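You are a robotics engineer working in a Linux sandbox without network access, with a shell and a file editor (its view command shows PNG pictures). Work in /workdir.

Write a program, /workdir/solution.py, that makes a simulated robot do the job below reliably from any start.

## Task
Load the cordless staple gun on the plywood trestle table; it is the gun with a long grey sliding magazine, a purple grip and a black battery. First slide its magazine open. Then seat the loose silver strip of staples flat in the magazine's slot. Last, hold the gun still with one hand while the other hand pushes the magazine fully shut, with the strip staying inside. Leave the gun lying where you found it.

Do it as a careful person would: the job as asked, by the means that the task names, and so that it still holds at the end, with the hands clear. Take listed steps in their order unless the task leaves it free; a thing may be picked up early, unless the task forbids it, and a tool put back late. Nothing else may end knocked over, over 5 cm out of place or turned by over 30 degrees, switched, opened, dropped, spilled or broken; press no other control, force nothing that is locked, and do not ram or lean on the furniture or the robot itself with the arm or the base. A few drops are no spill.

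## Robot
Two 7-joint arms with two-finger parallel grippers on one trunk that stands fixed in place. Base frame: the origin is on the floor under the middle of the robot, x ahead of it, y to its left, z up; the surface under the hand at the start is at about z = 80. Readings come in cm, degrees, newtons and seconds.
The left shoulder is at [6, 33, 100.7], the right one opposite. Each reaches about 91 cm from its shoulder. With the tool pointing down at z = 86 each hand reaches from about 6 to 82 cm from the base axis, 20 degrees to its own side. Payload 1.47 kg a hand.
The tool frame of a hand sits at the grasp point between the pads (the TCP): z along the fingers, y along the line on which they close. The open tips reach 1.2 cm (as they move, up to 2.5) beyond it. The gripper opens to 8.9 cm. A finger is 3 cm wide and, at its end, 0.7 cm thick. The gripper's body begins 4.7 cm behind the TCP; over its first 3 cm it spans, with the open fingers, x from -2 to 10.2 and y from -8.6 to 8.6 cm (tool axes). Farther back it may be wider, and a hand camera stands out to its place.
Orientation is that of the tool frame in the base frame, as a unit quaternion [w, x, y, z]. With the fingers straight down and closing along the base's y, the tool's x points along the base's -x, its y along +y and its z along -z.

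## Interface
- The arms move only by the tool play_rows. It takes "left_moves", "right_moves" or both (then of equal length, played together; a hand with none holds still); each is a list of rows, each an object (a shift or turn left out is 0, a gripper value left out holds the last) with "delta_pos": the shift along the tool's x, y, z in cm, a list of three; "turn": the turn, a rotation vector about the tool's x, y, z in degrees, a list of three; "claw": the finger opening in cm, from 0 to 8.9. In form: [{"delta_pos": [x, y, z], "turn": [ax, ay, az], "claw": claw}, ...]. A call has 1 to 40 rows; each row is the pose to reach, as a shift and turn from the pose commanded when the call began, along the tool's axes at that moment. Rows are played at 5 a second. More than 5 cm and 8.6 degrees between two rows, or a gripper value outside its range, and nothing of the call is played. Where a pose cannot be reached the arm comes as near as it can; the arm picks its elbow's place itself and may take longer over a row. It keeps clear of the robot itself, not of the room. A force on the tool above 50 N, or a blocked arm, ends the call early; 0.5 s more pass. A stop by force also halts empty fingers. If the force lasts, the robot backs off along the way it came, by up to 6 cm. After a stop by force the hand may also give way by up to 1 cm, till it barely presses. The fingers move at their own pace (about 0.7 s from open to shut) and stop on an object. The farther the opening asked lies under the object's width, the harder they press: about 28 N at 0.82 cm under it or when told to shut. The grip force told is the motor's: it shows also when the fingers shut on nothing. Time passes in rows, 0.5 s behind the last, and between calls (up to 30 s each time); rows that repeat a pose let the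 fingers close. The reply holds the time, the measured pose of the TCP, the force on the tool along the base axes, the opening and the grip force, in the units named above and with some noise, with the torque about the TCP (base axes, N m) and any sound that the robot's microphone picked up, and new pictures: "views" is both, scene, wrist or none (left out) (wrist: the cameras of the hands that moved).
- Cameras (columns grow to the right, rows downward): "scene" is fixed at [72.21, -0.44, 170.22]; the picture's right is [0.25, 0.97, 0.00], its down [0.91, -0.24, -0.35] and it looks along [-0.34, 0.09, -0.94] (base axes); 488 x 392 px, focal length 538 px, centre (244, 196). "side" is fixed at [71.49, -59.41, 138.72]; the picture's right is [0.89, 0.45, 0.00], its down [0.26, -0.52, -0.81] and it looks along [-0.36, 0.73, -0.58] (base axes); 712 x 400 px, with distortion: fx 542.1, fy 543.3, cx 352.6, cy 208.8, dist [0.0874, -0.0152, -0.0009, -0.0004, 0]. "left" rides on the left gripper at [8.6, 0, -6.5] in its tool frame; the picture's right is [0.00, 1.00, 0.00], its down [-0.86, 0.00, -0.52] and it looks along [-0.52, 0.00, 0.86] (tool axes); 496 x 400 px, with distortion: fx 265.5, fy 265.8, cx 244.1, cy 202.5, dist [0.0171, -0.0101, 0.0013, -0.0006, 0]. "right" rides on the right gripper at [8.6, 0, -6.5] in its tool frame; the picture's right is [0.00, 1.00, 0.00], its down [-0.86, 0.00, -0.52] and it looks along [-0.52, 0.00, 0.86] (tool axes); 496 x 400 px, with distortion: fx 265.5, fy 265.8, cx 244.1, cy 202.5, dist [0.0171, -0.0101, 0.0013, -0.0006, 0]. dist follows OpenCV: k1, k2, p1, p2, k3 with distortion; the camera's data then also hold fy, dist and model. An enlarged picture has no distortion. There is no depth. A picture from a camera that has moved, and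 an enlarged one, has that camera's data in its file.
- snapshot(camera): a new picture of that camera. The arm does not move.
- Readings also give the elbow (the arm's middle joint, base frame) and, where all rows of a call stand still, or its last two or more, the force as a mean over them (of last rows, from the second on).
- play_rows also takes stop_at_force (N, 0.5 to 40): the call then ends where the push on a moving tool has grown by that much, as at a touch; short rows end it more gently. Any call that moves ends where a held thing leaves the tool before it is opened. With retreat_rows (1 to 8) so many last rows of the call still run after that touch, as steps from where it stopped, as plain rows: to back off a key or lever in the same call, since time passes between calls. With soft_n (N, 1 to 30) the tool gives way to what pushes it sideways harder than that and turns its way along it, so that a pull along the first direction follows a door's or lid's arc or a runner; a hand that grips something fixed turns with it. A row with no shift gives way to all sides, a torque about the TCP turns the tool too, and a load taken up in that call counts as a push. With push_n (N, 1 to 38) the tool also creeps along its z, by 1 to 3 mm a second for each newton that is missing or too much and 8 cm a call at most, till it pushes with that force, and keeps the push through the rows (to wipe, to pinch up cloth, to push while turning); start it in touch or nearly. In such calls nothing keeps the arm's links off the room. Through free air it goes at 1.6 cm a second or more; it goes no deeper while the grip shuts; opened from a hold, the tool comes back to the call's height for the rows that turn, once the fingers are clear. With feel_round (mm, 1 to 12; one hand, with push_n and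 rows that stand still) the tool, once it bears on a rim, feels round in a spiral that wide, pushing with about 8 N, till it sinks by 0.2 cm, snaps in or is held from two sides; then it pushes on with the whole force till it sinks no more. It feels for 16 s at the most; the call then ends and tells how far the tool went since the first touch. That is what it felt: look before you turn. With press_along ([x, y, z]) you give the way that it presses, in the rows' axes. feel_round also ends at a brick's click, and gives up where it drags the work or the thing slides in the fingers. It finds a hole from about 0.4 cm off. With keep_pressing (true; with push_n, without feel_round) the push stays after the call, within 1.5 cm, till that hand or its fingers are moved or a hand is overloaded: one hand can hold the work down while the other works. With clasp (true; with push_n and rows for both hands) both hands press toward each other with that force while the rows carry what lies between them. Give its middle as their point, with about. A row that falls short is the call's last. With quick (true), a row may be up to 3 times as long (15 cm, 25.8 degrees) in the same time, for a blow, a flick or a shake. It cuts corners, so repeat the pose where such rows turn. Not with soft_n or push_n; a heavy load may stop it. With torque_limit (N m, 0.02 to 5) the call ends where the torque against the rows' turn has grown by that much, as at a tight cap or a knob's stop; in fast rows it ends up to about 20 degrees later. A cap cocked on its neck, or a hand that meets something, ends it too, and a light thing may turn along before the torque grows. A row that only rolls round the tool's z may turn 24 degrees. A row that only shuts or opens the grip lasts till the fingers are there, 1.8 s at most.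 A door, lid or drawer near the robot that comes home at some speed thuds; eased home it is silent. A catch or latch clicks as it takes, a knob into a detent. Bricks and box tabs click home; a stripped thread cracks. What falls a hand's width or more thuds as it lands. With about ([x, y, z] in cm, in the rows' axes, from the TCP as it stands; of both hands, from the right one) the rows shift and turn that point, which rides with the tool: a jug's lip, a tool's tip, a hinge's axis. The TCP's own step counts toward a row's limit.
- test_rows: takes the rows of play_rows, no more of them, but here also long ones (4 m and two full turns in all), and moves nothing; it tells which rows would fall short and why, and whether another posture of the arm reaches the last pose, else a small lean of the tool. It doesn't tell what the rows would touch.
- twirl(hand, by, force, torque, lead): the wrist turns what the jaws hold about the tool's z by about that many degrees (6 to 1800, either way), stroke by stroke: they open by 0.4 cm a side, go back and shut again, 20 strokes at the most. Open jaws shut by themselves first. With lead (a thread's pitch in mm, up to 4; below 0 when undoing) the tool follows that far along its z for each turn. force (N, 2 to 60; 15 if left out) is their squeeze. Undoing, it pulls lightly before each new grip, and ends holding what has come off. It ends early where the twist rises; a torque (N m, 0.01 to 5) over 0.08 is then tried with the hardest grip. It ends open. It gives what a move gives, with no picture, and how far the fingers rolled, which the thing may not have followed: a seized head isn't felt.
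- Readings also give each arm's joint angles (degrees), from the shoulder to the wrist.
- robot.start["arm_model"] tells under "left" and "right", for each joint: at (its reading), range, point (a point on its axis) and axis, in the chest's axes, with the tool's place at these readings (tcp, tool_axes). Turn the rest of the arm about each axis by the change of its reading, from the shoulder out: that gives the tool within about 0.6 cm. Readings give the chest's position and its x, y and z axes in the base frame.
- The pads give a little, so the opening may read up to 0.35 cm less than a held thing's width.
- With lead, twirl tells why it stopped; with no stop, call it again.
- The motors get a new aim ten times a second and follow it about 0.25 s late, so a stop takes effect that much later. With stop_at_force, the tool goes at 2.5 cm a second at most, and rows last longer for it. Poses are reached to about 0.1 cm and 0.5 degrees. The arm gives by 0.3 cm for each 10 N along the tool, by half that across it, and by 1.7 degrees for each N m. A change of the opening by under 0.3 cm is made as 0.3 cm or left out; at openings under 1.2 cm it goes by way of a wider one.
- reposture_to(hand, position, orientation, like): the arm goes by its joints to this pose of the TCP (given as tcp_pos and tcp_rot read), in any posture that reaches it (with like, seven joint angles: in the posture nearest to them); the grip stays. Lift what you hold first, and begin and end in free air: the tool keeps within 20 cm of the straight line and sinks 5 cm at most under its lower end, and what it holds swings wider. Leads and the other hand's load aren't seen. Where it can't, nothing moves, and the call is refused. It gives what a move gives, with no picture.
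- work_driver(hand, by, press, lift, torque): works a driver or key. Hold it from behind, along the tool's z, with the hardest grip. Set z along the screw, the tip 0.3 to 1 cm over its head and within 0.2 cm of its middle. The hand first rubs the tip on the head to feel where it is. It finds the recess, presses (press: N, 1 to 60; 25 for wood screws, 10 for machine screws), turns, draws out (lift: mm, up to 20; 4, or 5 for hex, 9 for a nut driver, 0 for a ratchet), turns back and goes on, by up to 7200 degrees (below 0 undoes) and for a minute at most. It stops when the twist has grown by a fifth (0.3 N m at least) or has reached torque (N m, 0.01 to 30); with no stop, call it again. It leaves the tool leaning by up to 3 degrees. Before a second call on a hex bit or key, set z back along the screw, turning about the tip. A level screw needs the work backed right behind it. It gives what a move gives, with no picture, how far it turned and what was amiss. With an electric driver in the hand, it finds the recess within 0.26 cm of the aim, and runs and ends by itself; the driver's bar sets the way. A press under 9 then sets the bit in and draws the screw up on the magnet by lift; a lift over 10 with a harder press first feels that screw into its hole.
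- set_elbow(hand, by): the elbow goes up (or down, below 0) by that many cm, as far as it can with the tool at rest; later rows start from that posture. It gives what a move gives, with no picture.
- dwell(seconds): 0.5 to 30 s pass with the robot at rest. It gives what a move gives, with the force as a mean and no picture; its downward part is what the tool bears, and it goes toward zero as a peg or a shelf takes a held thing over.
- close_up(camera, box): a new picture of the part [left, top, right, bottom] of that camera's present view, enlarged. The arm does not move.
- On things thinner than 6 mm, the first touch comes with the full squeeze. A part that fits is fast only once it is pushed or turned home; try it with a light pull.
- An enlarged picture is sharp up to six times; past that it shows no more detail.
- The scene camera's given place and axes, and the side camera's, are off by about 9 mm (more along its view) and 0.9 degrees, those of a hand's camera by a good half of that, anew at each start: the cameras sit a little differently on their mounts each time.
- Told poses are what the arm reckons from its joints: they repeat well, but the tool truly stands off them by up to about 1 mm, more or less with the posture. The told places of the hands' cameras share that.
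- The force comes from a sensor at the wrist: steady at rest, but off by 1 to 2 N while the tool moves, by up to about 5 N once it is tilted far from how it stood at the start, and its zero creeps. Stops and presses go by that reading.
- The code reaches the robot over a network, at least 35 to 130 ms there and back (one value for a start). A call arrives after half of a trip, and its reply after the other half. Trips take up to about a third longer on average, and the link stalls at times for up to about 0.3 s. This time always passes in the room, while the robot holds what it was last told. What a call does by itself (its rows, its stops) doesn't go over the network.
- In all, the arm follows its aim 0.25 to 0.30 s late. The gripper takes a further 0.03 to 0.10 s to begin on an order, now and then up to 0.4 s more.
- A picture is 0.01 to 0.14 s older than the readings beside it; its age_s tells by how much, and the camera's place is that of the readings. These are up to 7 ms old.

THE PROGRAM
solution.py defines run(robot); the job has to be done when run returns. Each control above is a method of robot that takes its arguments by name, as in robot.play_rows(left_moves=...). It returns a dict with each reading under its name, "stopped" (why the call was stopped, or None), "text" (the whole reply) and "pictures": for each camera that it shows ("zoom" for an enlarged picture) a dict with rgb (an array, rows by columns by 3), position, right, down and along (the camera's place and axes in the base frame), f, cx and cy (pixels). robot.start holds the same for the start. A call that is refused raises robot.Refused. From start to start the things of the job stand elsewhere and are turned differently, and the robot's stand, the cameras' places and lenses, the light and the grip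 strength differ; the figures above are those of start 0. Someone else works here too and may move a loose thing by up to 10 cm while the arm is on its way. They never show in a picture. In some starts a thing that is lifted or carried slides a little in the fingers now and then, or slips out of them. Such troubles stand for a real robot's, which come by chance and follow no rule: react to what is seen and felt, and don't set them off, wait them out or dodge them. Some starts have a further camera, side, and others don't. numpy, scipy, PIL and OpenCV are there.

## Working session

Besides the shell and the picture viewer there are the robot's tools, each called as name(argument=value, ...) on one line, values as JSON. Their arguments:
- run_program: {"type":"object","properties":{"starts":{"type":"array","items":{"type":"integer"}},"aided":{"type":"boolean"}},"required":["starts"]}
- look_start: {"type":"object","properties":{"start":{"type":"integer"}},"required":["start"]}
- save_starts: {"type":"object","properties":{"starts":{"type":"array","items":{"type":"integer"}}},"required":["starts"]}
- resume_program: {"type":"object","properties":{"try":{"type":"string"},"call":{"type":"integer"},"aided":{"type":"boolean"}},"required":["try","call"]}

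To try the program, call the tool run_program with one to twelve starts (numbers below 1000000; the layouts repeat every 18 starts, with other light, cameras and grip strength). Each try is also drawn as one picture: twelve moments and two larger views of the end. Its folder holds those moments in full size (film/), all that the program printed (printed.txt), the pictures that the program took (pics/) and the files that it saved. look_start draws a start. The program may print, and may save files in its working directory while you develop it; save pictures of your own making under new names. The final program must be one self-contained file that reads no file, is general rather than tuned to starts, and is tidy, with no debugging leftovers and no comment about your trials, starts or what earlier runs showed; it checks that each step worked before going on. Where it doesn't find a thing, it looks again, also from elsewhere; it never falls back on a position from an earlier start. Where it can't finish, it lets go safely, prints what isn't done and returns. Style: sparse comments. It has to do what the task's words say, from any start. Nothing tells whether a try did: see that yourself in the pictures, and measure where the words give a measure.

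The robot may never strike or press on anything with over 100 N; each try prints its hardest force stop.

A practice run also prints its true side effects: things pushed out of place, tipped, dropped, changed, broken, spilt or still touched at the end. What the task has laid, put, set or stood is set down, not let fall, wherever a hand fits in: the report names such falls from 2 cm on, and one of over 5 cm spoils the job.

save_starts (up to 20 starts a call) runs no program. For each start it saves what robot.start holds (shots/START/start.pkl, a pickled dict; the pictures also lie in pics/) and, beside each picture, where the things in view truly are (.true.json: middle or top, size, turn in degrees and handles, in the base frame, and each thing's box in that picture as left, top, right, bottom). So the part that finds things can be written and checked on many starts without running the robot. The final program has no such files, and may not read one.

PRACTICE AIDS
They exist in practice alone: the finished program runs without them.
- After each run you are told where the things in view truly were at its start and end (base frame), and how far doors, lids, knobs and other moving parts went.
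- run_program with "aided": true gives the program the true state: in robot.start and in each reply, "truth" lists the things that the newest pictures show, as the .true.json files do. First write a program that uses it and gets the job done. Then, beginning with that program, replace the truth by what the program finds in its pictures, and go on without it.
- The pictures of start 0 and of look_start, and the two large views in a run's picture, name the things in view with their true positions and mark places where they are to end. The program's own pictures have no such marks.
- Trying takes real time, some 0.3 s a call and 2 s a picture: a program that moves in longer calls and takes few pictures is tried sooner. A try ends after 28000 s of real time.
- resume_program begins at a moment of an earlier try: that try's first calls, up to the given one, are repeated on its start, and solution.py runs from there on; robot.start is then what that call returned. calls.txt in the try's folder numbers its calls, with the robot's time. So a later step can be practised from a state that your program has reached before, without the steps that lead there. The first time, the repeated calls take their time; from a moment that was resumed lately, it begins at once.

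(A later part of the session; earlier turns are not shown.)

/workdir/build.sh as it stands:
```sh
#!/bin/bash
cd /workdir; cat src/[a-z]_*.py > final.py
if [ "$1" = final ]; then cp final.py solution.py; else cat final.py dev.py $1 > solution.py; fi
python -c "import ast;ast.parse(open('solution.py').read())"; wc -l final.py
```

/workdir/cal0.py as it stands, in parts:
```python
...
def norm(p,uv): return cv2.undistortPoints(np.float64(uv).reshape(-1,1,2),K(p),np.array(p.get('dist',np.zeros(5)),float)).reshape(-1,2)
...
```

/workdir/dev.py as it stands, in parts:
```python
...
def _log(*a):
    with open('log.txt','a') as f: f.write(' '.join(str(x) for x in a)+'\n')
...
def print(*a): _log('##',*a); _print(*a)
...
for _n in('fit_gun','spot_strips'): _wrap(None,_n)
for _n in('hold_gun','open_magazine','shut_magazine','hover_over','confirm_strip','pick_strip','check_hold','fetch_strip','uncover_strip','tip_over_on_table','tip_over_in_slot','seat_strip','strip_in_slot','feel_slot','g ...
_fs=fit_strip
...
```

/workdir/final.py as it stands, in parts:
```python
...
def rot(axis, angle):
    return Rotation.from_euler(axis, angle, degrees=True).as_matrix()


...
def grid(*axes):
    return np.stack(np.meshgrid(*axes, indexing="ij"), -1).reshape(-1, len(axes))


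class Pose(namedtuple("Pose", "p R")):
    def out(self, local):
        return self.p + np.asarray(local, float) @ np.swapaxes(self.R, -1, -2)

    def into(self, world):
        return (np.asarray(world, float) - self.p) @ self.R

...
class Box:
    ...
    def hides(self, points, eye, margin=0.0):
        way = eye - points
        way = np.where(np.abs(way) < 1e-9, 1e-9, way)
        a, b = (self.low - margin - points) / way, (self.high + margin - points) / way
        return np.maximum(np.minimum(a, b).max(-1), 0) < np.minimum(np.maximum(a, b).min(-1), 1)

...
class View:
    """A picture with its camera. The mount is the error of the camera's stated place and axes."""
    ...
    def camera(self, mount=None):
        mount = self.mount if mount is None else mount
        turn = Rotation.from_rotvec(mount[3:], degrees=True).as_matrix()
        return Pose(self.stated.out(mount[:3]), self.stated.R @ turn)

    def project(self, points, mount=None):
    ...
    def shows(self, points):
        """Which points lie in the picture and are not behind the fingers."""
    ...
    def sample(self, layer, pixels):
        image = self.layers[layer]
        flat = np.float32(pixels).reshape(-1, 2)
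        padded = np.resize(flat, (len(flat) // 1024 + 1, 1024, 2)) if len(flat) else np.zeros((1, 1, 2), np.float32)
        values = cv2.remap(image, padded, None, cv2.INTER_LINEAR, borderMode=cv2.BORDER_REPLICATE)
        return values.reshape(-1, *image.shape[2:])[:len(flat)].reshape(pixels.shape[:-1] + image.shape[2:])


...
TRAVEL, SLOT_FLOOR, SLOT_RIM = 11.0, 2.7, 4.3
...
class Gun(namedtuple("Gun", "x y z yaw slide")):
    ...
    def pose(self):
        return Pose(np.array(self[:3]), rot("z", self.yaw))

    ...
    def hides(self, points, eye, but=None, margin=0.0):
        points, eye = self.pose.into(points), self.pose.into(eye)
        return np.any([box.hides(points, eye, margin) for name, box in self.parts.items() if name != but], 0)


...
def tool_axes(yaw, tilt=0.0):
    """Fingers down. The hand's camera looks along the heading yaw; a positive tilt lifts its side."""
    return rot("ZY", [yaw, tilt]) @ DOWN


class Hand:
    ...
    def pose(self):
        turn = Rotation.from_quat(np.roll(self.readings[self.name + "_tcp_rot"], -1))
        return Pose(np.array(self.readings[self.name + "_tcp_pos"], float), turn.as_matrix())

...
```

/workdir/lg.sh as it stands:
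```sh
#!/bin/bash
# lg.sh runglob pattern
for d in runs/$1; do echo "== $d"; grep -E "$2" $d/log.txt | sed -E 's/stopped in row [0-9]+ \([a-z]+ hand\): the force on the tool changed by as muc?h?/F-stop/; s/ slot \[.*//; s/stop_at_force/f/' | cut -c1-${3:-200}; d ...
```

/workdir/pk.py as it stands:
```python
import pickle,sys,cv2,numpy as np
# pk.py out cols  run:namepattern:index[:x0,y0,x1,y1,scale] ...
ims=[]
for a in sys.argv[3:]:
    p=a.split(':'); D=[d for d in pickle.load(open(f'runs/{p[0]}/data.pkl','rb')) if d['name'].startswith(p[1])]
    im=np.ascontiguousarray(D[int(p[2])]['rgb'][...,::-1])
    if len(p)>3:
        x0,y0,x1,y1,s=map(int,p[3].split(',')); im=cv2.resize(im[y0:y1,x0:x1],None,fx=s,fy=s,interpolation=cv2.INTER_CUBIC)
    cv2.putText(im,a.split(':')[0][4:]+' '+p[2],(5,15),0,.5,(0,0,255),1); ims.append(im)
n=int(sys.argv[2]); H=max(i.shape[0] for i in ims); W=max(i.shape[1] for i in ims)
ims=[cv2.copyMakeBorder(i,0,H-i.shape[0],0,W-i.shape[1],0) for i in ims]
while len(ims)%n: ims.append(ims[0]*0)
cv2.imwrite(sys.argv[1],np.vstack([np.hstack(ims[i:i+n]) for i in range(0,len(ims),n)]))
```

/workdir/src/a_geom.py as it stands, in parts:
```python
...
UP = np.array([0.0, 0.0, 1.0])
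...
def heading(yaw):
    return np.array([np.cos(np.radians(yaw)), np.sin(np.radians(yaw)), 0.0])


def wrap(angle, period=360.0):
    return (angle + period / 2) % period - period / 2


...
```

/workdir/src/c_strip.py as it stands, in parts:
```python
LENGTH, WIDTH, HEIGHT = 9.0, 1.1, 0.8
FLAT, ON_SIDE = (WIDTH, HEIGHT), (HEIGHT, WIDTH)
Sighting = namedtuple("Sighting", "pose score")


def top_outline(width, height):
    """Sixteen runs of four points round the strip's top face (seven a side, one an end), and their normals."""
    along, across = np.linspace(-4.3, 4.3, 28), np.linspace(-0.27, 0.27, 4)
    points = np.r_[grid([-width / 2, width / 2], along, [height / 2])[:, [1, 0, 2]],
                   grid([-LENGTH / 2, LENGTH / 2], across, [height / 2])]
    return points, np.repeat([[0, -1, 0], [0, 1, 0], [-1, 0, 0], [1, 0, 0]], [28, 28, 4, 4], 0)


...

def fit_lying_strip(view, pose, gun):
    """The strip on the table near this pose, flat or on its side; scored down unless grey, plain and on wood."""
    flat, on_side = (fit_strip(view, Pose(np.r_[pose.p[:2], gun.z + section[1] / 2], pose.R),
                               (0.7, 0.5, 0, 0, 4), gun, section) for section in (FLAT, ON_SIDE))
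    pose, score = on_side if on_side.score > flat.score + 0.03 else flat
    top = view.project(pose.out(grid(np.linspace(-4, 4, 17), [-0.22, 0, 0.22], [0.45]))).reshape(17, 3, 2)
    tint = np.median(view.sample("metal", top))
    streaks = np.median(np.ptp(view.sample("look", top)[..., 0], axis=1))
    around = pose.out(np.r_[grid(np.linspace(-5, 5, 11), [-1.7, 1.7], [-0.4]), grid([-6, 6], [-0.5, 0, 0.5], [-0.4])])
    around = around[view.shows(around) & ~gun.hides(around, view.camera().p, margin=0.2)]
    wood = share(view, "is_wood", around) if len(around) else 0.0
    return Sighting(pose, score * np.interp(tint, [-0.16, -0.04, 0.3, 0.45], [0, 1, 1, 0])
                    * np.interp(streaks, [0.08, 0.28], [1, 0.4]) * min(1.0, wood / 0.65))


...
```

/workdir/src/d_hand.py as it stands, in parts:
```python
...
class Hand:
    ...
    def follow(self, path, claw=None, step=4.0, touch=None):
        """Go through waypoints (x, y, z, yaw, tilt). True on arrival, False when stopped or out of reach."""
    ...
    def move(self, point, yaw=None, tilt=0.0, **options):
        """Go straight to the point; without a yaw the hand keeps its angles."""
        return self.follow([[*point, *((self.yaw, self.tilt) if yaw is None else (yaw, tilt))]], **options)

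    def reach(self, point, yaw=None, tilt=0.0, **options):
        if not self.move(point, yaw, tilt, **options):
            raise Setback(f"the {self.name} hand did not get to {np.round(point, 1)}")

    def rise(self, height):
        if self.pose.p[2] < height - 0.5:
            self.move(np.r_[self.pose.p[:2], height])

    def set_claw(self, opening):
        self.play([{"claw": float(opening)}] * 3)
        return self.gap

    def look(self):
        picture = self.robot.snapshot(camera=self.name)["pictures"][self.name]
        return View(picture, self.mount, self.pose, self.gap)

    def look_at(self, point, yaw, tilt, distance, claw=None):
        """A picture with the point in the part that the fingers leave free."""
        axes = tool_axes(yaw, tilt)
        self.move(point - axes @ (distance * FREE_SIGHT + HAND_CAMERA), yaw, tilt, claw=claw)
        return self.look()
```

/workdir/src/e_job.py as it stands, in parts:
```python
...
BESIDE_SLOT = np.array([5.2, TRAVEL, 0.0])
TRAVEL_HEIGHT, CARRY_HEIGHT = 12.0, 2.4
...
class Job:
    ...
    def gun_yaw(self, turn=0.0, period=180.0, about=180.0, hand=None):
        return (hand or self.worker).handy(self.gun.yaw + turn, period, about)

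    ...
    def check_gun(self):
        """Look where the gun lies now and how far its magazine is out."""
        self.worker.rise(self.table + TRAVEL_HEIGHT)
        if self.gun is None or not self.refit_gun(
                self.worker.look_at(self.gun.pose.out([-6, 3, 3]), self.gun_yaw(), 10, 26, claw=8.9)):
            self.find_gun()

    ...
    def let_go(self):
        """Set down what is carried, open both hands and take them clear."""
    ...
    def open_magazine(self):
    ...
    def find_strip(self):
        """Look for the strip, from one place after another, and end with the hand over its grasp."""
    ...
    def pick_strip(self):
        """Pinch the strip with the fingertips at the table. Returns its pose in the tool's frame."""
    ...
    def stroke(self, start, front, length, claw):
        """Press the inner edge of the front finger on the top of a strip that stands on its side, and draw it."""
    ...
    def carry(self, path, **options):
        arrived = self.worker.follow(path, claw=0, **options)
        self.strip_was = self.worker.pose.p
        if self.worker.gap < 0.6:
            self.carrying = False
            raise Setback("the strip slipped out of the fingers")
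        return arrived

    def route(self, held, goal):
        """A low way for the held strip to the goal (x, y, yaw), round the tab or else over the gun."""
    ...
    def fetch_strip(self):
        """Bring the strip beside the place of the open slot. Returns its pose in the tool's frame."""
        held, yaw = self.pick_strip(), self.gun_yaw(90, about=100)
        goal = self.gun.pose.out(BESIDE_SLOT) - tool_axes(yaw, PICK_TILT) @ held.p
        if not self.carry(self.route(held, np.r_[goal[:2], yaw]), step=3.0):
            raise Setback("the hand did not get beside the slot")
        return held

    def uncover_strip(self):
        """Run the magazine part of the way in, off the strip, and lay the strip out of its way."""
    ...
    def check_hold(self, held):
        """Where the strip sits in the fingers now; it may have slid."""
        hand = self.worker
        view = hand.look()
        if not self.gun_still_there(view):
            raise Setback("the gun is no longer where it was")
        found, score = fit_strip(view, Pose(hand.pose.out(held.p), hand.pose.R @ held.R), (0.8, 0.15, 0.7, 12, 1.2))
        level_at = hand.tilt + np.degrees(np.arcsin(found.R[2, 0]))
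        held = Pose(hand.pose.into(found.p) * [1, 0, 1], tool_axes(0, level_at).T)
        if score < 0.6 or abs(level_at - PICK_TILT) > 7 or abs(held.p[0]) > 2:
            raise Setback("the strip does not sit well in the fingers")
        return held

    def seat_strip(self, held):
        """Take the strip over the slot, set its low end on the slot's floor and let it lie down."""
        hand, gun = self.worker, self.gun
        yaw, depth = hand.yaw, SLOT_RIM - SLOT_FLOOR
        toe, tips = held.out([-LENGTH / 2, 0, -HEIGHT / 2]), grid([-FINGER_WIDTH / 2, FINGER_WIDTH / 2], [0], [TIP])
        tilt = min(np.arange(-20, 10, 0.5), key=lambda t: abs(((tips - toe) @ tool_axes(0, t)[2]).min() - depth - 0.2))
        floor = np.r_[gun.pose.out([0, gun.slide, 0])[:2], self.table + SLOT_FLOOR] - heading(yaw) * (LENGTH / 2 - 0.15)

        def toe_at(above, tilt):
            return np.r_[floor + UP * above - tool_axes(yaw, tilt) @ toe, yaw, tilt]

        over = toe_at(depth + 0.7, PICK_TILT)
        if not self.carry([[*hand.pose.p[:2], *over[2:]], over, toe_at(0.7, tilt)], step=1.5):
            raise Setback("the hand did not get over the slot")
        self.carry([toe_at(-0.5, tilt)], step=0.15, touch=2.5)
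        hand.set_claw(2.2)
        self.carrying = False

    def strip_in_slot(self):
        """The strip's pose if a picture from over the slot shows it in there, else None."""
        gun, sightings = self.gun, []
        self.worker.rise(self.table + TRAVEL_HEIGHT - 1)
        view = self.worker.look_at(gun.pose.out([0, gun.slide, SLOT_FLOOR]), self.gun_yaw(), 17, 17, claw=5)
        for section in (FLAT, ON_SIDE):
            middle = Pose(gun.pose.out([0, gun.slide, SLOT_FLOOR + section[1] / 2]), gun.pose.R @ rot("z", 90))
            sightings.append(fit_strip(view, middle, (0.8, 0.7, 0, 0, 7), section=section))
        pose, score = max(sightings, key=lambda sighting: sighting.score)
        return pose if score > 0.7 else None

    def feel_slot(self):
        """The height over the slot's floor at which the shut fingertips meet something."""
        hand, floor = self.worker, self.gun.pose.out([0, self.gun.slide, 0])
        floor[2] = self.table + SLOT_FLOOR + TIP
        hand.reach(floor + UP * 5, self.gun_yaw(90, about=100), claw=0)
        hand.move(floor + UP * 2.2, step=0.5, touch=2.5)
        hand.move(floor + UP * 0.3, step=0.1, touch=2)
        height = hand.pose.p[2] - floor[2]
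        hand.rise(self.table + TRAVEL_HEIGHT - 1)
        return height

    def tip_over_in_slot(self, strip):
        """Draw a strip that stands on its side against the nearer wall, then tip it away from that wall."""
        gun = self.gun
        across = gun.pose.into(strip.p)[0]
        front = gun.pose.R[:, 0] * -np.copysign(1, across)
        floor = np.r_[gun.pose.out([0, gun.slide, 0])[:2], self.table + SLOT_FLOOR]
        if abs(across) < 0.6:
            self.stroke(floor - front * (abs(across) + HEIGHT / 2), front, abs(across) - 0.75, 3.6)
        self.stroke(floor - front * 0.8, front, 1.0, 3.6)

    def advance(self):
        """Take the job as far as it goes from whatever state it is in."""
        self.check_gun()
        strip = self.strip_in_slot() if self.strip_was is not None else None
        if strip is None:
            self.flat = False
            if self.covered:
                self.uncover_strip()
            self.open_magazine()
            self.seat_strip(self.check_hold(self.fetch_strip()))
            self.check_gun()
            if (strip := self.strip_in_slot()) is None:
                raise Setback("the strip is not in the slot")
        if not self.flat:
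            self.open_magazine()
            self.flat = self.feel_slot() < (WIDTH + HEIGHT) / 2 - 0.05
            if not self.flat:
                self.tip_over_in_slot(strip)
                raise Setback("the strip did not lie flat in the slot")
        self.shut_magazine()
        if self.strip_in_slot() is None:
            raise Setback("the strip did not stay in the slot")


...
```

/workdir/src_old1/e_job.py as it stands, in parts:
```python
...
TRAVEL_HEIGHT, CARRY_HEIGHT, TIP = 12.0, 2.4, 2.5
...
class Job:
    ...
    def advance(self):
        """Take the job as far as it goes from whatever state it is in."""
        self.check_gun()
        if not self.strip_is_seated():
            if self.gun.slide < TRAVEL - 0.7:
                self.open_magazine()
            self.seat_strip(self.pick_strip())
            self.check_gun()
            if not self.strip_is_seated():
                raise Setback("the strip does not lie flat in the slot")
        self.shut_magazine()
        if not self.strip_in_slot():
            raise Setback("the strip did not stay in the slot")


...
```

View /workdir/v1.png

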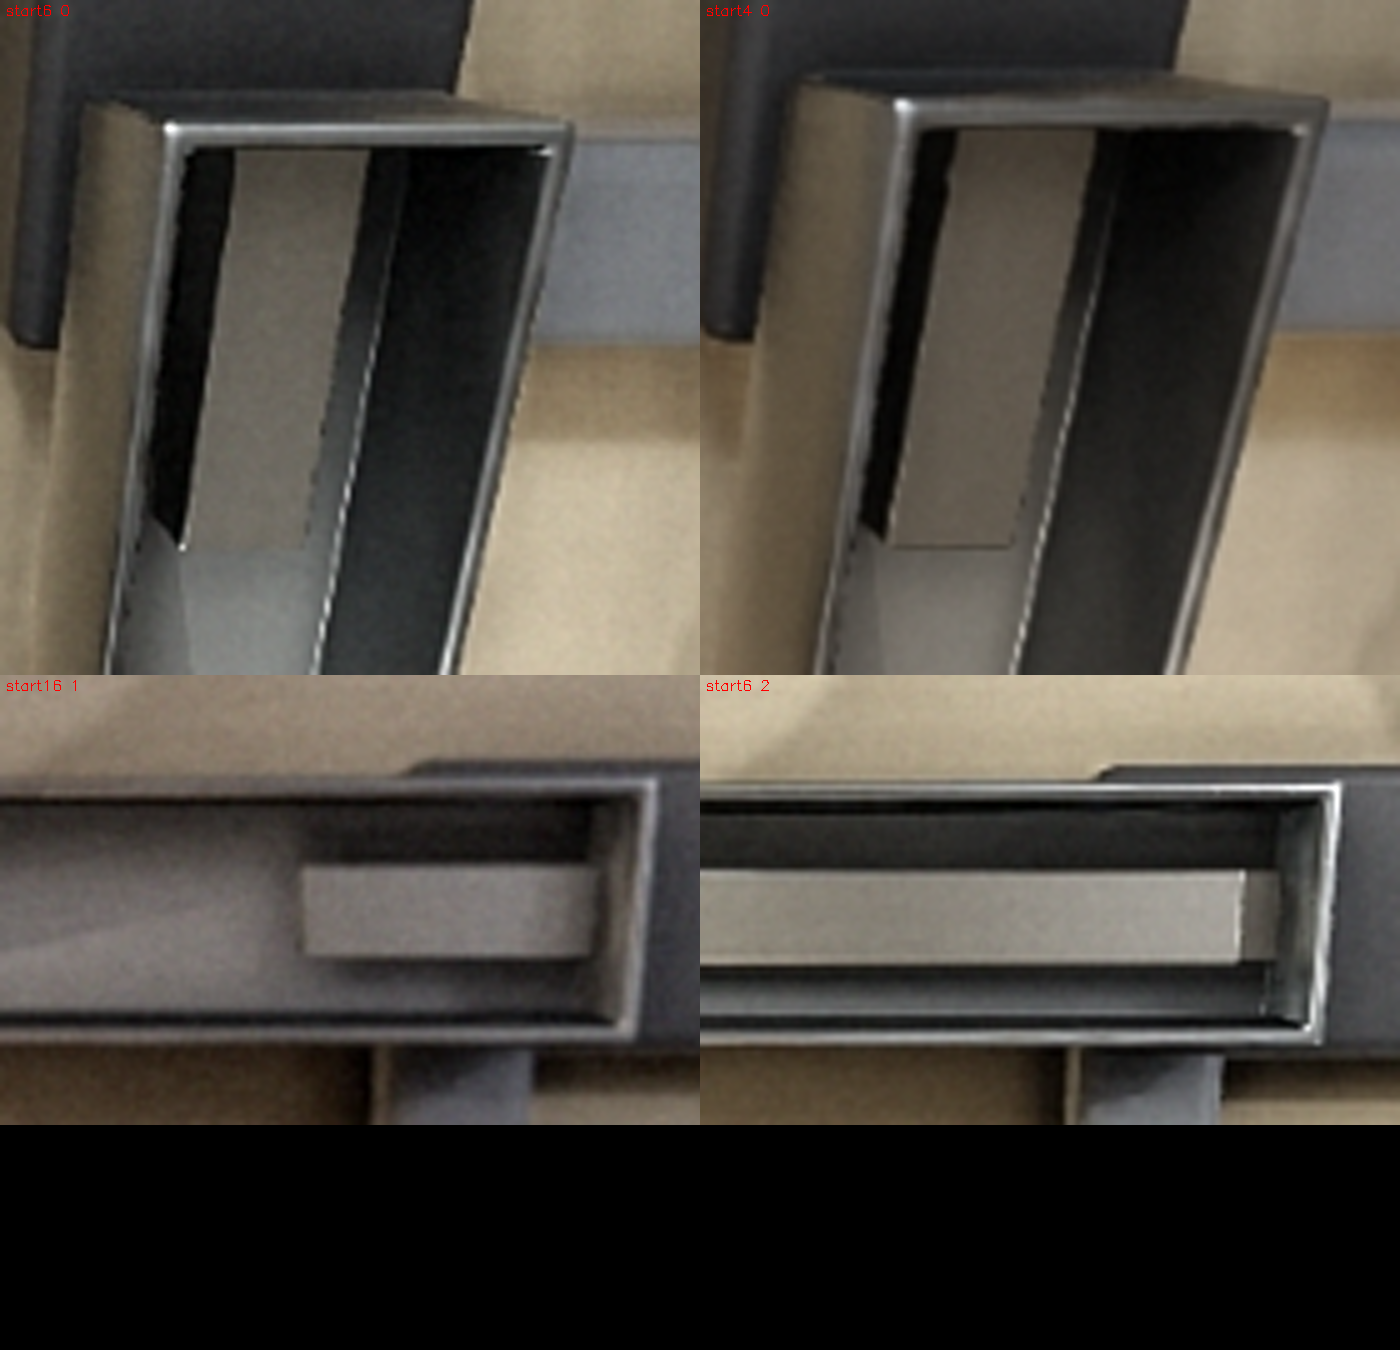

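```bash
cd /workdir && python - <<'EOF'
s=open('src/c_strip.py').read()
a=s.index("def top_outline"); b=s.index("def fit_lying_strip")
s=s[:a]+'''def top_outline(width, height, length):
    """The sides of the top face over this length from the -x end, each as runs of four points and a normal."""
    along, across = np.linspace(0.2, length - 0.2, 4 * round(length / 1.25)) - LENGTH / 2, np.linspace(-0.27, 0.27, 4)
    sides = [(grid(along, [sign * width / 2], [height / 2]), [0, sign, 0]) for sign in (-1, 1)]
    sides += [(grid([sign * LENGTH / 2], across, [height / 2]), [sign, 0, 0]) for sign in (-1, 1)]
    return sides if length == LENGTH else sides[:3]


def fit_strip(view, pose, leeway, gun=None, section=FLAT, length=LENGTH):
    """Search near pose for where all sides of the top face lie on edges of the picture.

    The leeway is along the strip's x, y and z, then in pitch and in yaw.
    """
    sides = top_outline(*section, length)
    points = np.concatenate([side for side, _ in sides])
    normals = np.concatenate([np.broadcast_to(normal, side.shape) for side, normal in sides])
    membership = np.repeat(np.eye(len(sides)), [len(side) // 4 for side, _ in sides], 0)
    eye, dice = view.camera().p, np.random.default_rng(0)
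    trials, best = dice.uniform(-1, 1, (2500, 5)), np.zeros(5)

    def placed(rows):
        change = rows * leeway
        return Pose(pose.out(change[:, None, :3]), pose.R @ rot("yz", change[:, 3:]))

    for pixels in (2.2, 1.7, 1.3, 1.3, 1.3, 1.3):
        world = placed(best[None]).out(points)[0]
        seen = view.shows(world) if gun is None else view.shows(world) & ~gun.hides(world, eye)
        seen = seen.reshape(-1, 4).all(1)
        step = normals * pixels * np.linalg.norm(world - eye, axis=1, keepdims=True) / view.focal[0]
        poses = placed(trials)
        inner, outer = (view.sample("look", view.project(poses.out(points + s * step))) for s in (-1, 1))
        light, metal = np.moveaxis((inner - outer).reshape(len(trials), -1, 4, 2).mean(2), -1, 0)
        strength = np.hypot(light, np.maximum(metal, 0))
        runs = seen * (0.85 * strength ** 2 / (strength ** 2 + 0.02) + 0.15 * np.minimum(strength / 0.6, 1))
        marks = runs @ membership / np.maximum(seen @ membership, np.ceil(membership.sum(0) / 2))
        scores = np.average(np.sort(marks), 1, [0.35, 0.25, 0.2, 0.2][:len(sides)])
        order = np.argsort(0.03 * np.sum((trials * np.sign(leeway)) ** 2, 1) - scores)
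        best, score, elite = trials[order[0]], scores[order[0]], trials[order[:25]]
        spread = np.cov(elite.T) + 1e-4 * np.eye(5)
        trials = np.r_[elite, np.clip(dice.multivariate_normal(best, spread, 500), -1.3, 1.3)]
    found = placed(best[None])
    return Sighting(Pose(found.p[0, 0], found.R[0]), float(score))


'''+s[b:]
s+='''

def slot_edge(view, gun):
    """The sharpest long edge down the middle of the slot's outer part, where an empty slot has none.

    Returns its step in brightness and how far across the slot its bright side begins, and which way.
    """
    lines, along = grid(np.arange(-0.7, 0.71, 0.03), np.arange(-0.15, 0.151, 0.01)), np.linspace(-1.0, 3.6, 24)
    across = lines[:, :1] + lines[:, 1:] * along
    points = np.stack(np.broadcast_arrays(across, gun.slide + along, SLOT_FLOOR + HEIGHT + 0.1), -1)
    plus, minus = (view.sample("look", view.project(gun.pose.out(points + [side, 0, 0])))[..., 0] for side in (0.1, -0.1))
    way = np.sign(np.median(plus - minus, 1))
    steps = np.percentile(way[:, None] * (plus - minus), 25, 1) * (np.abs(across).max(1) < 0.8)
    best = steps.argmax()
    return steps[best], lines[best, 0], way[best]
'''
open('src/c_strip.py','w').write(s)
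EOF
./build.sh; cat > t_slot.py <<'EOF'
import pickle,glob,sys
from final import *
def mk(d): return View(d,d['mount'],Pose(*d['tool']),d['gap'])
for f in sorted(sum([glob.glob(f'runs/{g}/data.pkl') for g in sys.argv[2:]],[])):
    o=[]
    for d in pickle.load(open(f,'rb')):
        s=d['truth'].get('staple strip')
        if sys.argv[1]=='slot' and d['name'].startswith('strip_in_slot'):
            g=Gun(*d['gun']); e=slot_edge(mk(d),g); c=g.pose.into(s['centre'])
            o.append((f"IN({c[0]:.1f},{s['tilt']})" if c[2]>2 else 'e')+f"{e[0]:.2f}"+(f"@{e[1]:.1f},{e[2]:.0f}" if c[2]>2 else ''))
        if sys.argv[1]=='held' and d['name'].startswith('check_hold'):
            v=mk(d); held=Pose(np.array([.2,0,2.47]),tool_axes(0,12).T)
            p,sc=fit_strip(v,Pose(v.tool.out(held.p),v.tool.R@held.R),(0.8,0.15,0.7,12,1.2),length=2.6)
            dd=p.p-s['centre']; o.append(f"{sc:.2f}[{dd[1]:.1f},{dd[2]:.1f},{np.degrees(np.arcsin(p.R[2,0])):.0f}]")
    print(f[5:-9],' '.join(o))
EOF
python t_slot.py slot '012*' '013*' '020*'; python t_slot.py held '020*'
```

```text
983 final.py
012_start11 IN(0.0,0)1.34@0.4,-1 IN(-0.1,0)1.21@-0.6,1
012_start2 e0.24
012_start3 IN(-0.0,0)1.25@0.5,-1 IN(-0.1,0)1.24@0.5,-1
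012_start4 e0.22
012_start5 IN(-0.0,0)1.20@0.4,-1 IN(0.0,0)1.25@0.4,-1
012_start9 IN(-0.2,0)1.29@0.5,-1 IN(-0.1,0)1.39@0.5,-1
013_start10 IN(0.1,0)1.26@0.5,-1 IN(0.1,0)1.19@0.5,-1
013_start13 e0.20 e0.20 IN(-0.0,0)1.13@0.5,-1 IN(0.0,0)1.12@-0.6,1
013_start2 IN(-0.2,0)0.62@0.3,-1 IN(-0.2,0)0.55@0.2,-1
013_start4 e0.17 e0.18 e0.17 e0.19 e0.18 e0.18 e0.18 e0.18 e0.19
013_start6 IN(0.1,0)1.18@0.6,-1 IN(0.1,0)1.17@-0.5,1
013_start7 IN(0.0,0)1.21@0.6,-1 IN(-0.0,0)1.14@0.6,-1
020_start13 e0.18 e0.18 e0.19 e0.20 e0.17 IN(-0.1,0)1.02@0.5,-1 IN(-0.1,0)1.05@-0.6,1
020_start14 IN(0.0,0)1.17@0.5,-1 IN(0.0,0)1.26@0.5,-1
020_start16 e0.18 e0.17 e0.16
020_start3 e0.18 e0.18 e0.17 e0.16 e0.19 e0.20 e0.18 e0.19 e0.18 e0.18 e0.18 e0.18 e0.19 e0.19
020_start4 e0.18 e0.17 e0.17 e0.18 e0.18 e0.18 e0.18 e0.19 e0.17 e0.18 e0.18 e0.18 e0.18
020_start6 e0.18 e0.18 IN(0.1,0)1.17@-0.6,1 IN(0.1,0)1.18@0.5,-1
020_start13 0.85[-0.1,-0.0,-0] 0.84[0.0,0.0,1] 0.84[-0.1,0.0,0] 0.87[-0.1,0.1,1] 0.87[-0.1,0.0,1] 0.84[-0.0,0.0,0]
020_start14 0.90[-0.0,0.1,-0]
020_start16 0.85[0.0,0.0,-1] 0.86[-0.0,0.2,-1]
020_start3 0.91[-0.1,0.1,-1] 0.90[-0.1,0.1,-1] 0.90[-0.1,0.1,-1] 0.92[0.0,0.1,-1] 0.92[-0.1,0.1,-1] 0.91[-0.0,0.0,-1] 0.92[-0.1,0.2,1] 0.92[-0.1,-0.0,-0] 0.90[-0.1,0.1,-0] 0.91[-0.1,0.0,-1]
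020_start4 0.87[-0.0,0.1,1] 0.87[0.0,-0.0,1] 0.88[-0.1,0.0,1] 0.86[-0.1,0.0,-2] 0.88[-0.1,0.0,-1] 0.91[-0.2,-0.1,-2] 0.88[-0.2,0.0,-2] 0.87[-0.1,-0.1,-0] 0.88[-0.2,0.1,-2] 0.86[-0.2,0.0,-1] 0.87[-0.2,0.0,-1] 0.87[-0.1,0.1,-2]
020_start6 0.88[-0.1,-0.1,3] 0.90[-0.2,0.1,-0] 0.91[-0.2,0.0,-0]
```

```bash
cd /workdir && python - <<'EOF'
s=open('src/e_job.py').read()
a=s.index("    def strip_in_slot(self):"); b=s.index("    def feel_slot")
s=s[:a]+'''    def look_into_slot(self):
        self.worker.rise(self.table + TRAVEL_HEIGHT - 1)
        slot = self.gun.pose.out([0, self.gun.slide, SLOT_FLOOR])
        return slot_edge(self.worker.look_at(slot, self.gun_yaw(), 17, 17, claw=5), self.gun)

    def strip_in_slot(self):
        return self.look_into_slot().step > 0.35

'''+s[b:]
s=s.replace('''    def tip_over_in_slot(self, strip):''','''    def tip_over_in_slot(self):''').replace('''        gun = self.gun
        across = gun.pose.into(strip.p)[0]
''','''        gun, edge = self.gun, self.look_into_slot()
        across = edge.across + edge.bright_side * HEIGHT / 2
''').replace('''        if abs(across) < 0.6:
''','''        self.worker.reach(floor + UP * (TIP + 5), self.gun_yaw(90, about=100), claw=3.6)
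        if abs(across) < 0.6:
''')
s=s.replace('''        strip = self.strip_in_slot() if self.strip_was is not None else None
        if strip is None:
''','''        if self.strip_was is None or not self.strip_in_slot():
''').replace("if (strip := self.strip_in_slot()) is None:","if not self.strip_in_slot():").replace("if self.strip_in_slot() is None:","if not self.strip_in_slot():").replace("self.tip_over_in_slot(strip)","self.tip_over_in_slot()")
s=s.replace('''        found, score = fit_strip(view, Pose(hand.pose.out(held.p), hand.pose.R @ held.R), (0.8, 0.15, 0.7, 12, 1.2))
''','''        expected = Pose(hand.pose.out(held.p), hand.pose.R @ held.R)
        found, score = fit_strip(view, expected, (0.8, 0.15, 0.7, 12, 1.2), length=2.6)
''')
s=s.replace("heading(yaw) * (LENGTH / 2 - 0.15)","heading(yaw) * (LENGTH / 2 - 0.35)")
open('src/e_job.py','w').write(s)
s=open('src/c_strip.py').read()
s=s.replace('''Sighting = namedtuple("Sighting", "pose score")
''','''Sighting = namedtuple("Sighting", "pose score")
Edge = namedtuple("Edge", "step across bright_side")
''').replace("return steps[best], lines[best, 0], way[best]","return Edge(steps[best], lines[best, 0], way[best])")
s=s.replace('''where an empty slot has none.

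    Returns its step in brightness and how far across the slot its bright side begins, and which way.
    """''','''where an empty slot has none."""''')
open('src/c_strip.py','w').write(s)
s=open('dev.py').read()
s=s.replace("'strip_in_slot','feel_slot'","'look_into_slot','feel_slot'")
open('dev.py','w').write(s)
s=open('t_slot.py').read().replace("startswith('strip_in_slot')","startswith(('strip_in_slot','look_into'))"); open('t_slot.py','w').write(s)
EOF
cat > x3.py <<'EOF'

def _experiment(robot):
    job=Job(robot); job.check_gun(); job.open_magazine(); h=job.worker
    def truth():
        h.look(); s=_T['staple strip']; return np.array(s['centre']),90+wrap(s['yaw']-90,180),s['tilt']
    home=job.gun.pose.out([-3,26,0])
    try: job.pick_strip()
    except Setback: job.find_strip()
    h.set_claw(3); h.move(np.r_[h.pose.p[:2],job.table+5],claw=3)
    def at(p,yaw,t,z): 
        A=tool_axes(yaw,t); return [*(np.r_[p[:2],job.table+z+1.5*abs(np.sin(np.radians(t)))]-A[:,2]*TIP),yaw,t]
    c,yaw,tilt=truth()
    while abs(abs(tilt)-90)>10:
        h.follow([at(c,yaw,0,2),at(c,yaw,0,.05)],claw=3,step=1); h.set_claw(0)
        h.follow([at(c,yaw,0,2),at(home,90,0,2.5)],claw=0,step=2); h.set_claw(1.5); h.move(h.pose.p+UP*1.5,claw=3)
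        c,yaw,tilt=truth()
    _log('EXP on side', c)
    # on-table recovery first
    job.strip_was=c
    try: job.pick_strip()
    except Setback as e: _log('EXP',e); job.let_go()
    c,yaw,tilt=truth(); _log('EXP after tip', c,yaw,tilt)
    h.move(np.r_[c[:2],job.table+5],yaw,claw=3)
    while abs(abs(tilt)-90)>10:
        h.follow([at(c,yaw,0,2),at(c,yaw,0,.05)],claw=3,step=1); h.set_claw(0)
        h.follow([at(c,yaw,0,2),at(home,90,0,2.5)],claw=0,step=2); h.set_claw(1.5); h.move(h.pose.p+UP*1.5,claw=3)
        c,yaw,tilt=truth()
    h.follow([at(c,yaw,12,2),at(c,yaw,12,.05)],claw=3,step=1); h.set_claw(0)
    held=Pose(h.pose.into(np.r_[c[:2],job.table+.4])*[1,0,1],tool_axes(0,12).T)
    goal = job.gun.pose.out(BESIDE_SLOT) - tool_axes(90, 12) @ held.p
    job.carry(job.route(held,np.r_[goal[:2],90]),step=3); job.seat_strip(held)
    job.let_go(); _log('EXP placed on side at call', _R['r']['t'])
    for k in range(5):
        try: job.advance(); break
        except Setback as e: _log('EXP',e); job.let_go()
EOF
./build.sh x3.py
```

```text
979 final.py
```

run_program(starts=[16], aided=true)

```text
start 16: the program ran to its end; ended at 195 s after 119 calls; force stops 0; side effects: none; picture: runs/021_start16/film.png
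truly, at the start (base frame, cm): staple gun magazine middle [52.9, -10.7, 83.3], slid to 0.0 (shut 0.0, open 11.0); staple strip middle [47.9, 14.1, 80.4], turned -166.0 degrees; staple gun magazine top [52.9, -12.5, 82.5], turned 90.0 degrees; staple gun middle [47.2, -14.6, 82.6], turned -180.0 degrees; staple gun trigger middle [44.0, -17.0, 82.2], slid to -0.0 (shut 0.0, open 0.7); stapler safety nose middle [56.3, -23.2, 82.6], slid to -0.0 (shut 0.0, open 0.8); staple gun battery release catch middle [41.1, -0.6, 85.2], turned to -0.0 degrees (shut 0.0, open 10.0); staple gun battery middle [41.1, -1.6, 82.6], turned -180.0 degrees; seam roller wheel middle [40.0, 28.0, 81.9], turned to 0.0 degrees (shut 0.0, open 360.0); blue underlay piece middle [67.0, -14.0, 81.9], turned 90.0 degrees; plywood subfloor panel middle [67.0, -14.0, 80.9], turned 90.0 degrees; seam roller middle [37.9, 41.3, 81.5], turned 90.0 degrees; blistered cork panel middle [55.0, 40.0, 80.7], turned 90.0 degrees
truly, at the end (base frame, cm): 
truly, parts that move: staple gun magazine slides from 0 (shut) to 110 (open) mm: 0 at the start, 0 to 110 on the way, 0 at the end; staple gun trigger slides from 0 (shut) to 7 (open) mm: -0 at the start, -0 to -0 on the way, -0 at the end; stapler safety nose slides from 0 (shut) to 8 (open) mm: -0 at the start, -0 to -0 on the way, -0 at the end; staple gun battery release catch turns from 0 (shut) to 10 (open) degrees: -0 at the start, -0 to -0 on the way, -0 at the end; seam roller wheel turns from 0 (shut) to 360 (open) degrees: 0 at the start, 0 to 0 on the way, 0 at the end
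```

```bash
cd /workdir && ./lg.sh '021*' 'EXP|look_into|feel_slot|tip_over|Trace|Error|^end|15\}' 170
```

```text
== runs/021_start16
EXP on side [49.7 13.9 80.5]
t119.9 tip_over_on_table None T strip ([49.7, 13.9, 80.5], -99.0, 90)
EXP the strip lay on its side
EXP after tip [49.7 13.9 80.5] 81.0 90
EXP placed on side at call 141.4
t146.8 look_into_slot (1.10, 0.56, -1.00) T strip ([52.7, -1.3, 83.1], -90.0, 180)
t157.9 feel_slot 0.75 T strip ([52.7, -1.3, 83.1], -90.0, 180)
t183.0 left {'f': 15} [53.09, -6.84, 87.22] F [0.9, 10.9, 1.0] gap 1.68 None ['heard: click'] 
t195.1 look_into_slot (1.08, 0.53, -1.00) T strip ([52.8, -12.5, 83.1], -90.0, 180)
end 195.1 T strip ([52.8, -12.5, 83.1], -90.0, 180)
```

```bash
cd /workdir && python - <<'EOF'
s=open('x3.py').read()
s=s.replace("    c,yaw,tilt=truth(); _log('EXP after tip'","    h.move(np.r_[c[:2],job.table+9],yaw,claw=5); c,yaw,tilt=truth(); _log('EXP after tip'")
s=s.replace("h.follow([at(c,yaw,12,2),at(c,yaw,12,.05)],claw=3,step=1); h.set_claw(0)","h.follow([at(c,yaw,12,2),at(c,yaw,12,.05)],claw=3,step=1); _log('EXP gap',h.set_claw(0))")
open('x3.py','w').write(s)
EOF
./build.sh x3.py
```

```text
979 final.py
```

run_program(starts=[16,9], aided=true)

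```text
start 16: the program ran to its end; ended at 344 s after 236 calls; force stops 0; side effects: none; picture: runs/022_start16/film.png
truly, at the start (base frame, cm): staple gun magazine middle [52.9, -10.7, 83.3], slid to 0.0 (shut 0.0, open 11.0); staple strip middle [47.9, 14.1, 80.4], turned -166.0 degrees; staple gun magazine top [52.9, -12.5, 82.5], turned 90.0 degrees; staple gun middle [47.2, -14.6, 82.6], turned -180.0 degrees; staple gun trigger middle [44.0, -17.0, 82.2], slid to -0.0 (shut 0.0, open 0.7); stapler safety nose middle [56.3, -23.2, 82.6], slid to -0.0 (shut 0.0, open 0.8); staple gun battery release catch middle [41.1, -0.6, 85.2], turned to -0.0 degrees (shut 0.0, open 10.0); staple gun battery middle [41.1, -1.6, 82.6], turned -180.0 degrees; seam roller wheel middle [40.0, 28.0, 81.9], turned to 0.0 degrees (shut 0.0, open 360.0); blue underlay piece middle [67.0, -14.0, 81.9], turned 90.0 degrees; plywood subfloor panel middle [67.0, -14.0, 80.9], turned 90.0 degrees; seam roller middle [37.9, 41.3, 81.5], turned 90.0 degrees; blistered cork panel middle [55.0, 40.0, 80.7], turned 90.0 degrees
truly, at the end (base frame, cm): staple gun magazine middle [52.8, -10.6, 83.3], slid to 0.0 (shut 0.0, open 11.0); staple strip middle [52.4, -12.6, 83.1], turned -89.0 degrees; staple gun magazine top [52.8, -12.4, 82.5], turned 90.0 degrees; staple gun middle [47.1, -14.5, 82.6], turned -180.0 degrees; staple gun trigger middle [43.9, -16.9, 82.2], slid to -0.0 (shut 0.0, open 0.7); staple gun battery release catch middle [40.9, -0.5, 85.2], turned to -0.0 degrees (shut 0.0, open 10.0); staple gun battery middle [40.9, -1.5, 82.6], turned -180.0 degrees; stapler safety nose middle [56.2, -23.1, 82.6], slid to -0.0 (shut 0.0, open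 0.8); blue underlay piece middle [67.0, -14.0, 81.9], turned 90.0 degrees; plywood subfloor panel middle [67.0, -14.0, 80.9], turned 90.0 degrees; damp pine board middle [83.0, -12.0, 80.9], turned 90.0 degrees; seam roller wheel middle [40.0, 28.0, 81.9], turned to 0.0 degrees (shut 0.0, open 360.0)
truly, parts that move: staple gun magazine slides from 0 (shut) to 110 (open) mm: 0 at the start, 0 to 110 on the way, 0 at the end; staple gun trigger slides from 0 (shut) to 7 (open) mm: -0 at the start, -0 to -0 on the way, -0 at the end; stapler safety nose slides from 0 (shut) to 8 (open) mm: -0 at the start, -0 to -0 on the way, -0 at the end; staple gun battery release catch turns from 0 (shut) to 10 (open) degrees: -0 at the start, -0 to -0 on the way, -0 at the end; seam roller wheel turns from 0 (shut) to 360 (open) degrees: 0 at the start, 0 to 0 on the way, 0 at the end

start 9: the program ran to its end; ended at 275 s after 181 calls; force stops 0; side effects: none; picture: runs/022_start9/film.png
truly, at the start (base frame, cm): staple gun magazine middle [57.9, -5.7, 83.3], slid to 0.0 (shut 0.0, open 11.0); staple strip middle [61.3, 15.1, 80.4], turned 125.0 degrees; staple gun magazine top [57.9, -7.5, 82.5], turned 90.0 degrees; staple gun middle [52.1, -9.7, 82.6], turned 180.0 degrees; staple gun trigger middle [49.0, -12.0, 82.2], slid to -0.0 (shut 0.0, open 0.7); staple gun battery release catch middle [46.1, 4.4, 85.2], turned to -0.0 degrees (shut 0.0, open 10.0); seam roller wheel middle [45.0, 33.0, 81.9], turned to 0.0 degrees (shut 0.0, open 360.0); staple gun battery middle [46.1, 3.4, 82.6], turned 180.0 degrees; stapler safety nose middle [61.2, -18.3, 82.6], slid to -0.0 (shut 0.0, open 0.8); seam roller middle [42.9, 46.3, 81.5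], turned 90.0 degrees
truly, at the end (base frame, cm): staple gun magazine middle [57.8, -6.0, 83.3], slid to 0.0 (shut 0.0, open 11.0); staple strip middle [58.1, -8.0, 83.1], turned 91.0 degrees; staple gun magazine top [57.8, -7.7, 82.5], turned 91.0 degrees; staple gun middle [52.1, -9.9, 82.6], turned -179.0 degrees; staple gun trigger middle [48.9, -12.3, 82.2], slid to -0.0 (shut 0.0, open 0.7); staple gun battery release catch middle [45.9, 4.1, 85.2], turned to -0.0 degrees (shut 0.0, open 10.0); staple gun battery middle [45.9, 3.1, 82.6], turned -179.0 degrees; stapler safety nose middle [61.3, -18.4, 82.6], slid to -0.0 (shut 0.0, open 0.8); blue underlay piece middle [72.0, -9.0, 81.9], turned 90.0 degrees; plywood subfloor panel middle [72.0, -9.0, 80.9], turned 90.0 degrees; damp pine board middle [88.0, -7.0, 80.9], turned 90.0 degrees; seam roller wheel middle [45.0, 33.0, 81.9], turned to 0.0 degrees (shut 0.0, open 360.0)
truly, parts that move: staple gun magazine slides from 0 (shut) to 110 (open) mm: 0 at the start, 0 to 110 on the way, 0 at the end; staple gun trigger slides from 0 (shut) to 7 (open) mm: -0 at the start, -0 to -0 on the way, -0 at the end; staple gun battery release catch turns from 0 (shut) to 10 (open) degrees: -0 at the start, -0 to -0 on the way, -0 at the end; seam roller wheel turns from 0 (shut) to 360 (open) degrees: 0 at the start, 0 to 0 on the way, 0 at the end; stapler safety nose slides from 0 (shut) to 8 (open) mm: -0 at the start, -0 to -0 on the way, -0 at the end
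```

```bash
cd /workdir && ./lg.sh '022*' 'EXP|look_into|feel_slot|tip_over|Trace|Error|^end|15\}' 170
```

```text
== runs/022_start16
EXP on side [48.8 13.8 80.5]
t163.0 tip_over_on_table None T strip ([48.7, 13.8, 80.4], -91.0, 180)
EXP the strip lay on its side
EXP after tip [48.9 13.8 80.4] 89.0 180
EXP gap 0.8
EXP placed on side at call 255.3
t260.7 look_into_slot (1.02, -0.49, 1.00) T strip ([52.7, -1.4, 83.2], -90.0, 90)
t271.4 feel_slot 0.99 T strip ([52.7, -1.5, 83.2], -90.0, 90)
t275.1 look_into_slot (1.05, -0.49, 1.00) T strip ([52.7, -1.5, 83.2], -90.0, 90)
t290.2 tip_over_in_slot None T strip ([52.3, -1.3, 83.1], -89.0, 180)
EXP the strip did not lie flat in the slot
t296.6 look_into_slot (0.35, 0.05, -1.00) T strip ([52.3, -1.3, 83.1], -89.0, 180)
t307.8 feel_slot 0.70 T strip ([52.3, -1.3, 83.1], -89.0, 180)
t332.7 left {'f': 15} [52.95, -6.77, 87.24] F [0.0, 10.9, 1.5] gap 1.68 None ['heard: click'] 
t343.8 look_into_slot (0.36, 0.14, -1.00) T strip ([52.4, -12.6, 83.1], -89.0, 180)
end 343.8 T strip ([52.4, -12.6, 83.1], -89.0, 180)
== runs/022_start9
EXP on side [54.  18.5 80.5]
t142.4 tip_over_on_table None T strip ([53.5, 18.7, 80.4], 75.0, 0)
EXP the strip lay on its side
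EXP after tip [53.5 18.7 80.4] 75.0 0
EXP gap 0.8
EXP placed on side at call 186.4
t191.8 look_into_slot (1.08, -0.31, 1.00) T strip ([57.7, 3.4, 83.2], 90.0, 90)
t202.2 feel_slot 1.01 T strip ([57.7, 3.4, 83.2], 90.0, 90)
t205.8 look_into_slot (1.09, -0.28, 1.00) T strip ([57.7, 3.4, 83.2], 90.0, 90)
t220.6 tip_over_in_slot None T strip ([57.9, 3.5, 83.1], 91.0, 180)
EXP the strip did not lie flat in the slot
t227.0 look_into_slot (0.99, -0.25, 1.00) T strip ([57.9, 3.5, 83.1], 91.0, 180)
t238.2 feel_slot 0.74 T strip ([57.9, 3.5, 83.1], 91.0, 180)
t263.5 left {'f': 15} [58.17, -2.08, 87.29] F [2.1, 10.0, 1.6] gap 1.68 None ['heard: click'] 
t274.8 look_into_slot (1.07, -0.25, 1.00) T strip ([58.1, -8.0, 83.1], 91.0, 180)
end 274.8 T strip ([58.1, -8.0, 83.1], 91.0, 180)
```

```bash
cd /workdir && python pk.py v1.png 2 022_start16:look_into:2:120,90,360,180,3 022_start16:look_into:3:120,90,360,180,3 013_start2:strip_in_slot:0:120,90,360,180,3 022_start9:look_into:2:120,90,360,180,3 020_start3:strip_in_slot:0:120,90,360,180,3 020_start3:strip_in_slot:7:120,90,360,180,3
```

```text
(no output)
```

View /workdir/v1.png

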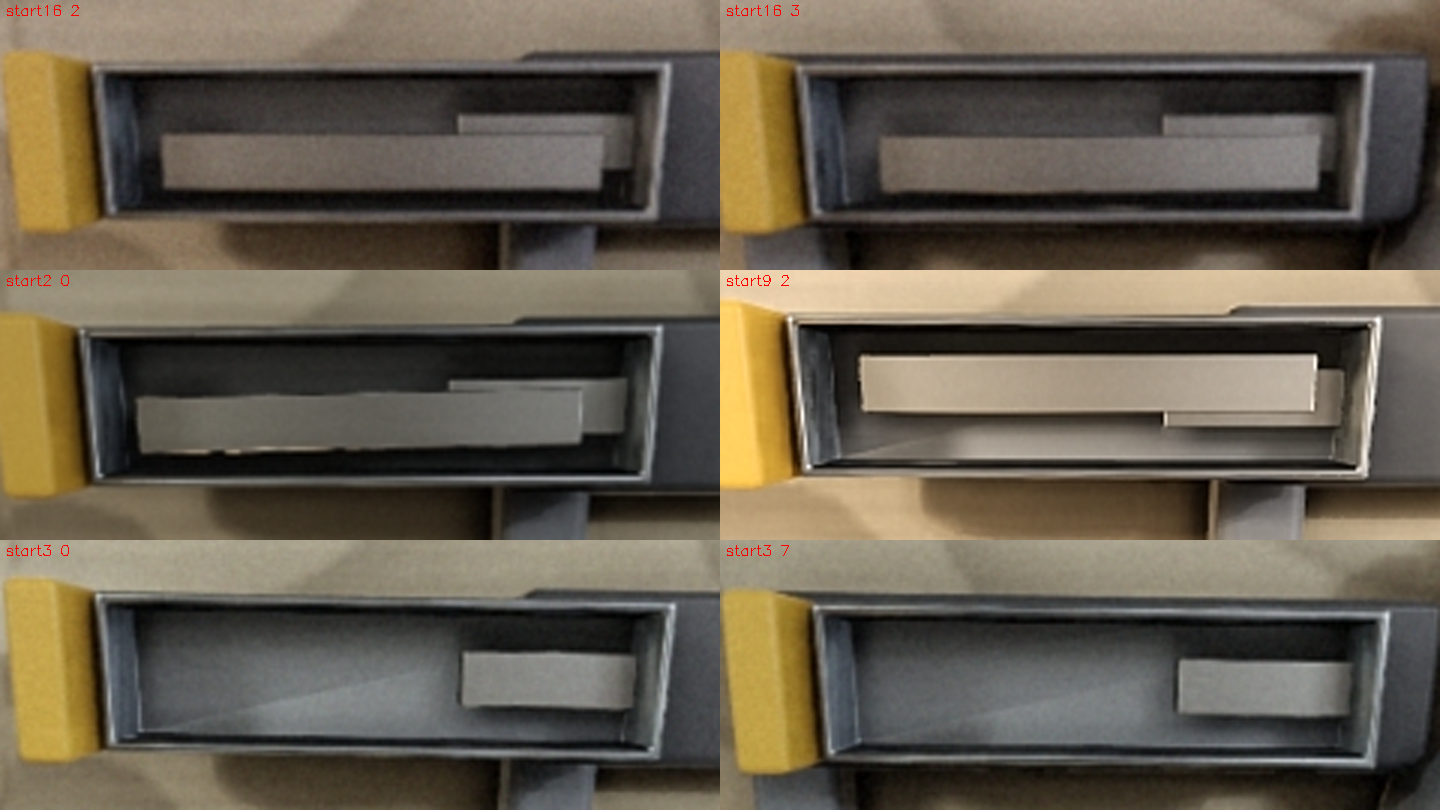

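```bash
cd /workdir && cat > x4.py <<'EOF'

def _experiment(robot):
    job=Job(robot); h=job.worker
    for k in range(5):
        try:
            job.check_gun(); job.open_magazine(); job.look_into_slot()
            if job.covered: job.uncover_strip(); job.open_magazine()
            job.seat_strip(job.check_hold(job.fetch_strip())); break
        except Setback as e: _log('EXP',e); job.let_go()
    job.look_into_slot()
    gun=job.gun; floor=np.r_[gun.pose.out([0,gun.slide,0])[:2],job.table+SLOT_FLOOR-.2]
    for side,y,a,l in ((1,0,0.4,.8),(-1,3,-.1,1.2),(-1,-2,0.1,1.0),(-1,0,0.3,.9),(1,3,-.1,1.2)):
        front=-side*gun.pose.R[:,0]
        h.reach(floor+UP*(TIP+5),job.gun_yaw(90,about=100),claw=3.6)
        job.stroke(floor-front*a+gun.pose.R[:,1]*y,front,-l,3.6)
        job.look_into_slot()
    job.let_go(); h.rise(100)
EOF
./build.sh x4.py
```

```text
979 final.py
```

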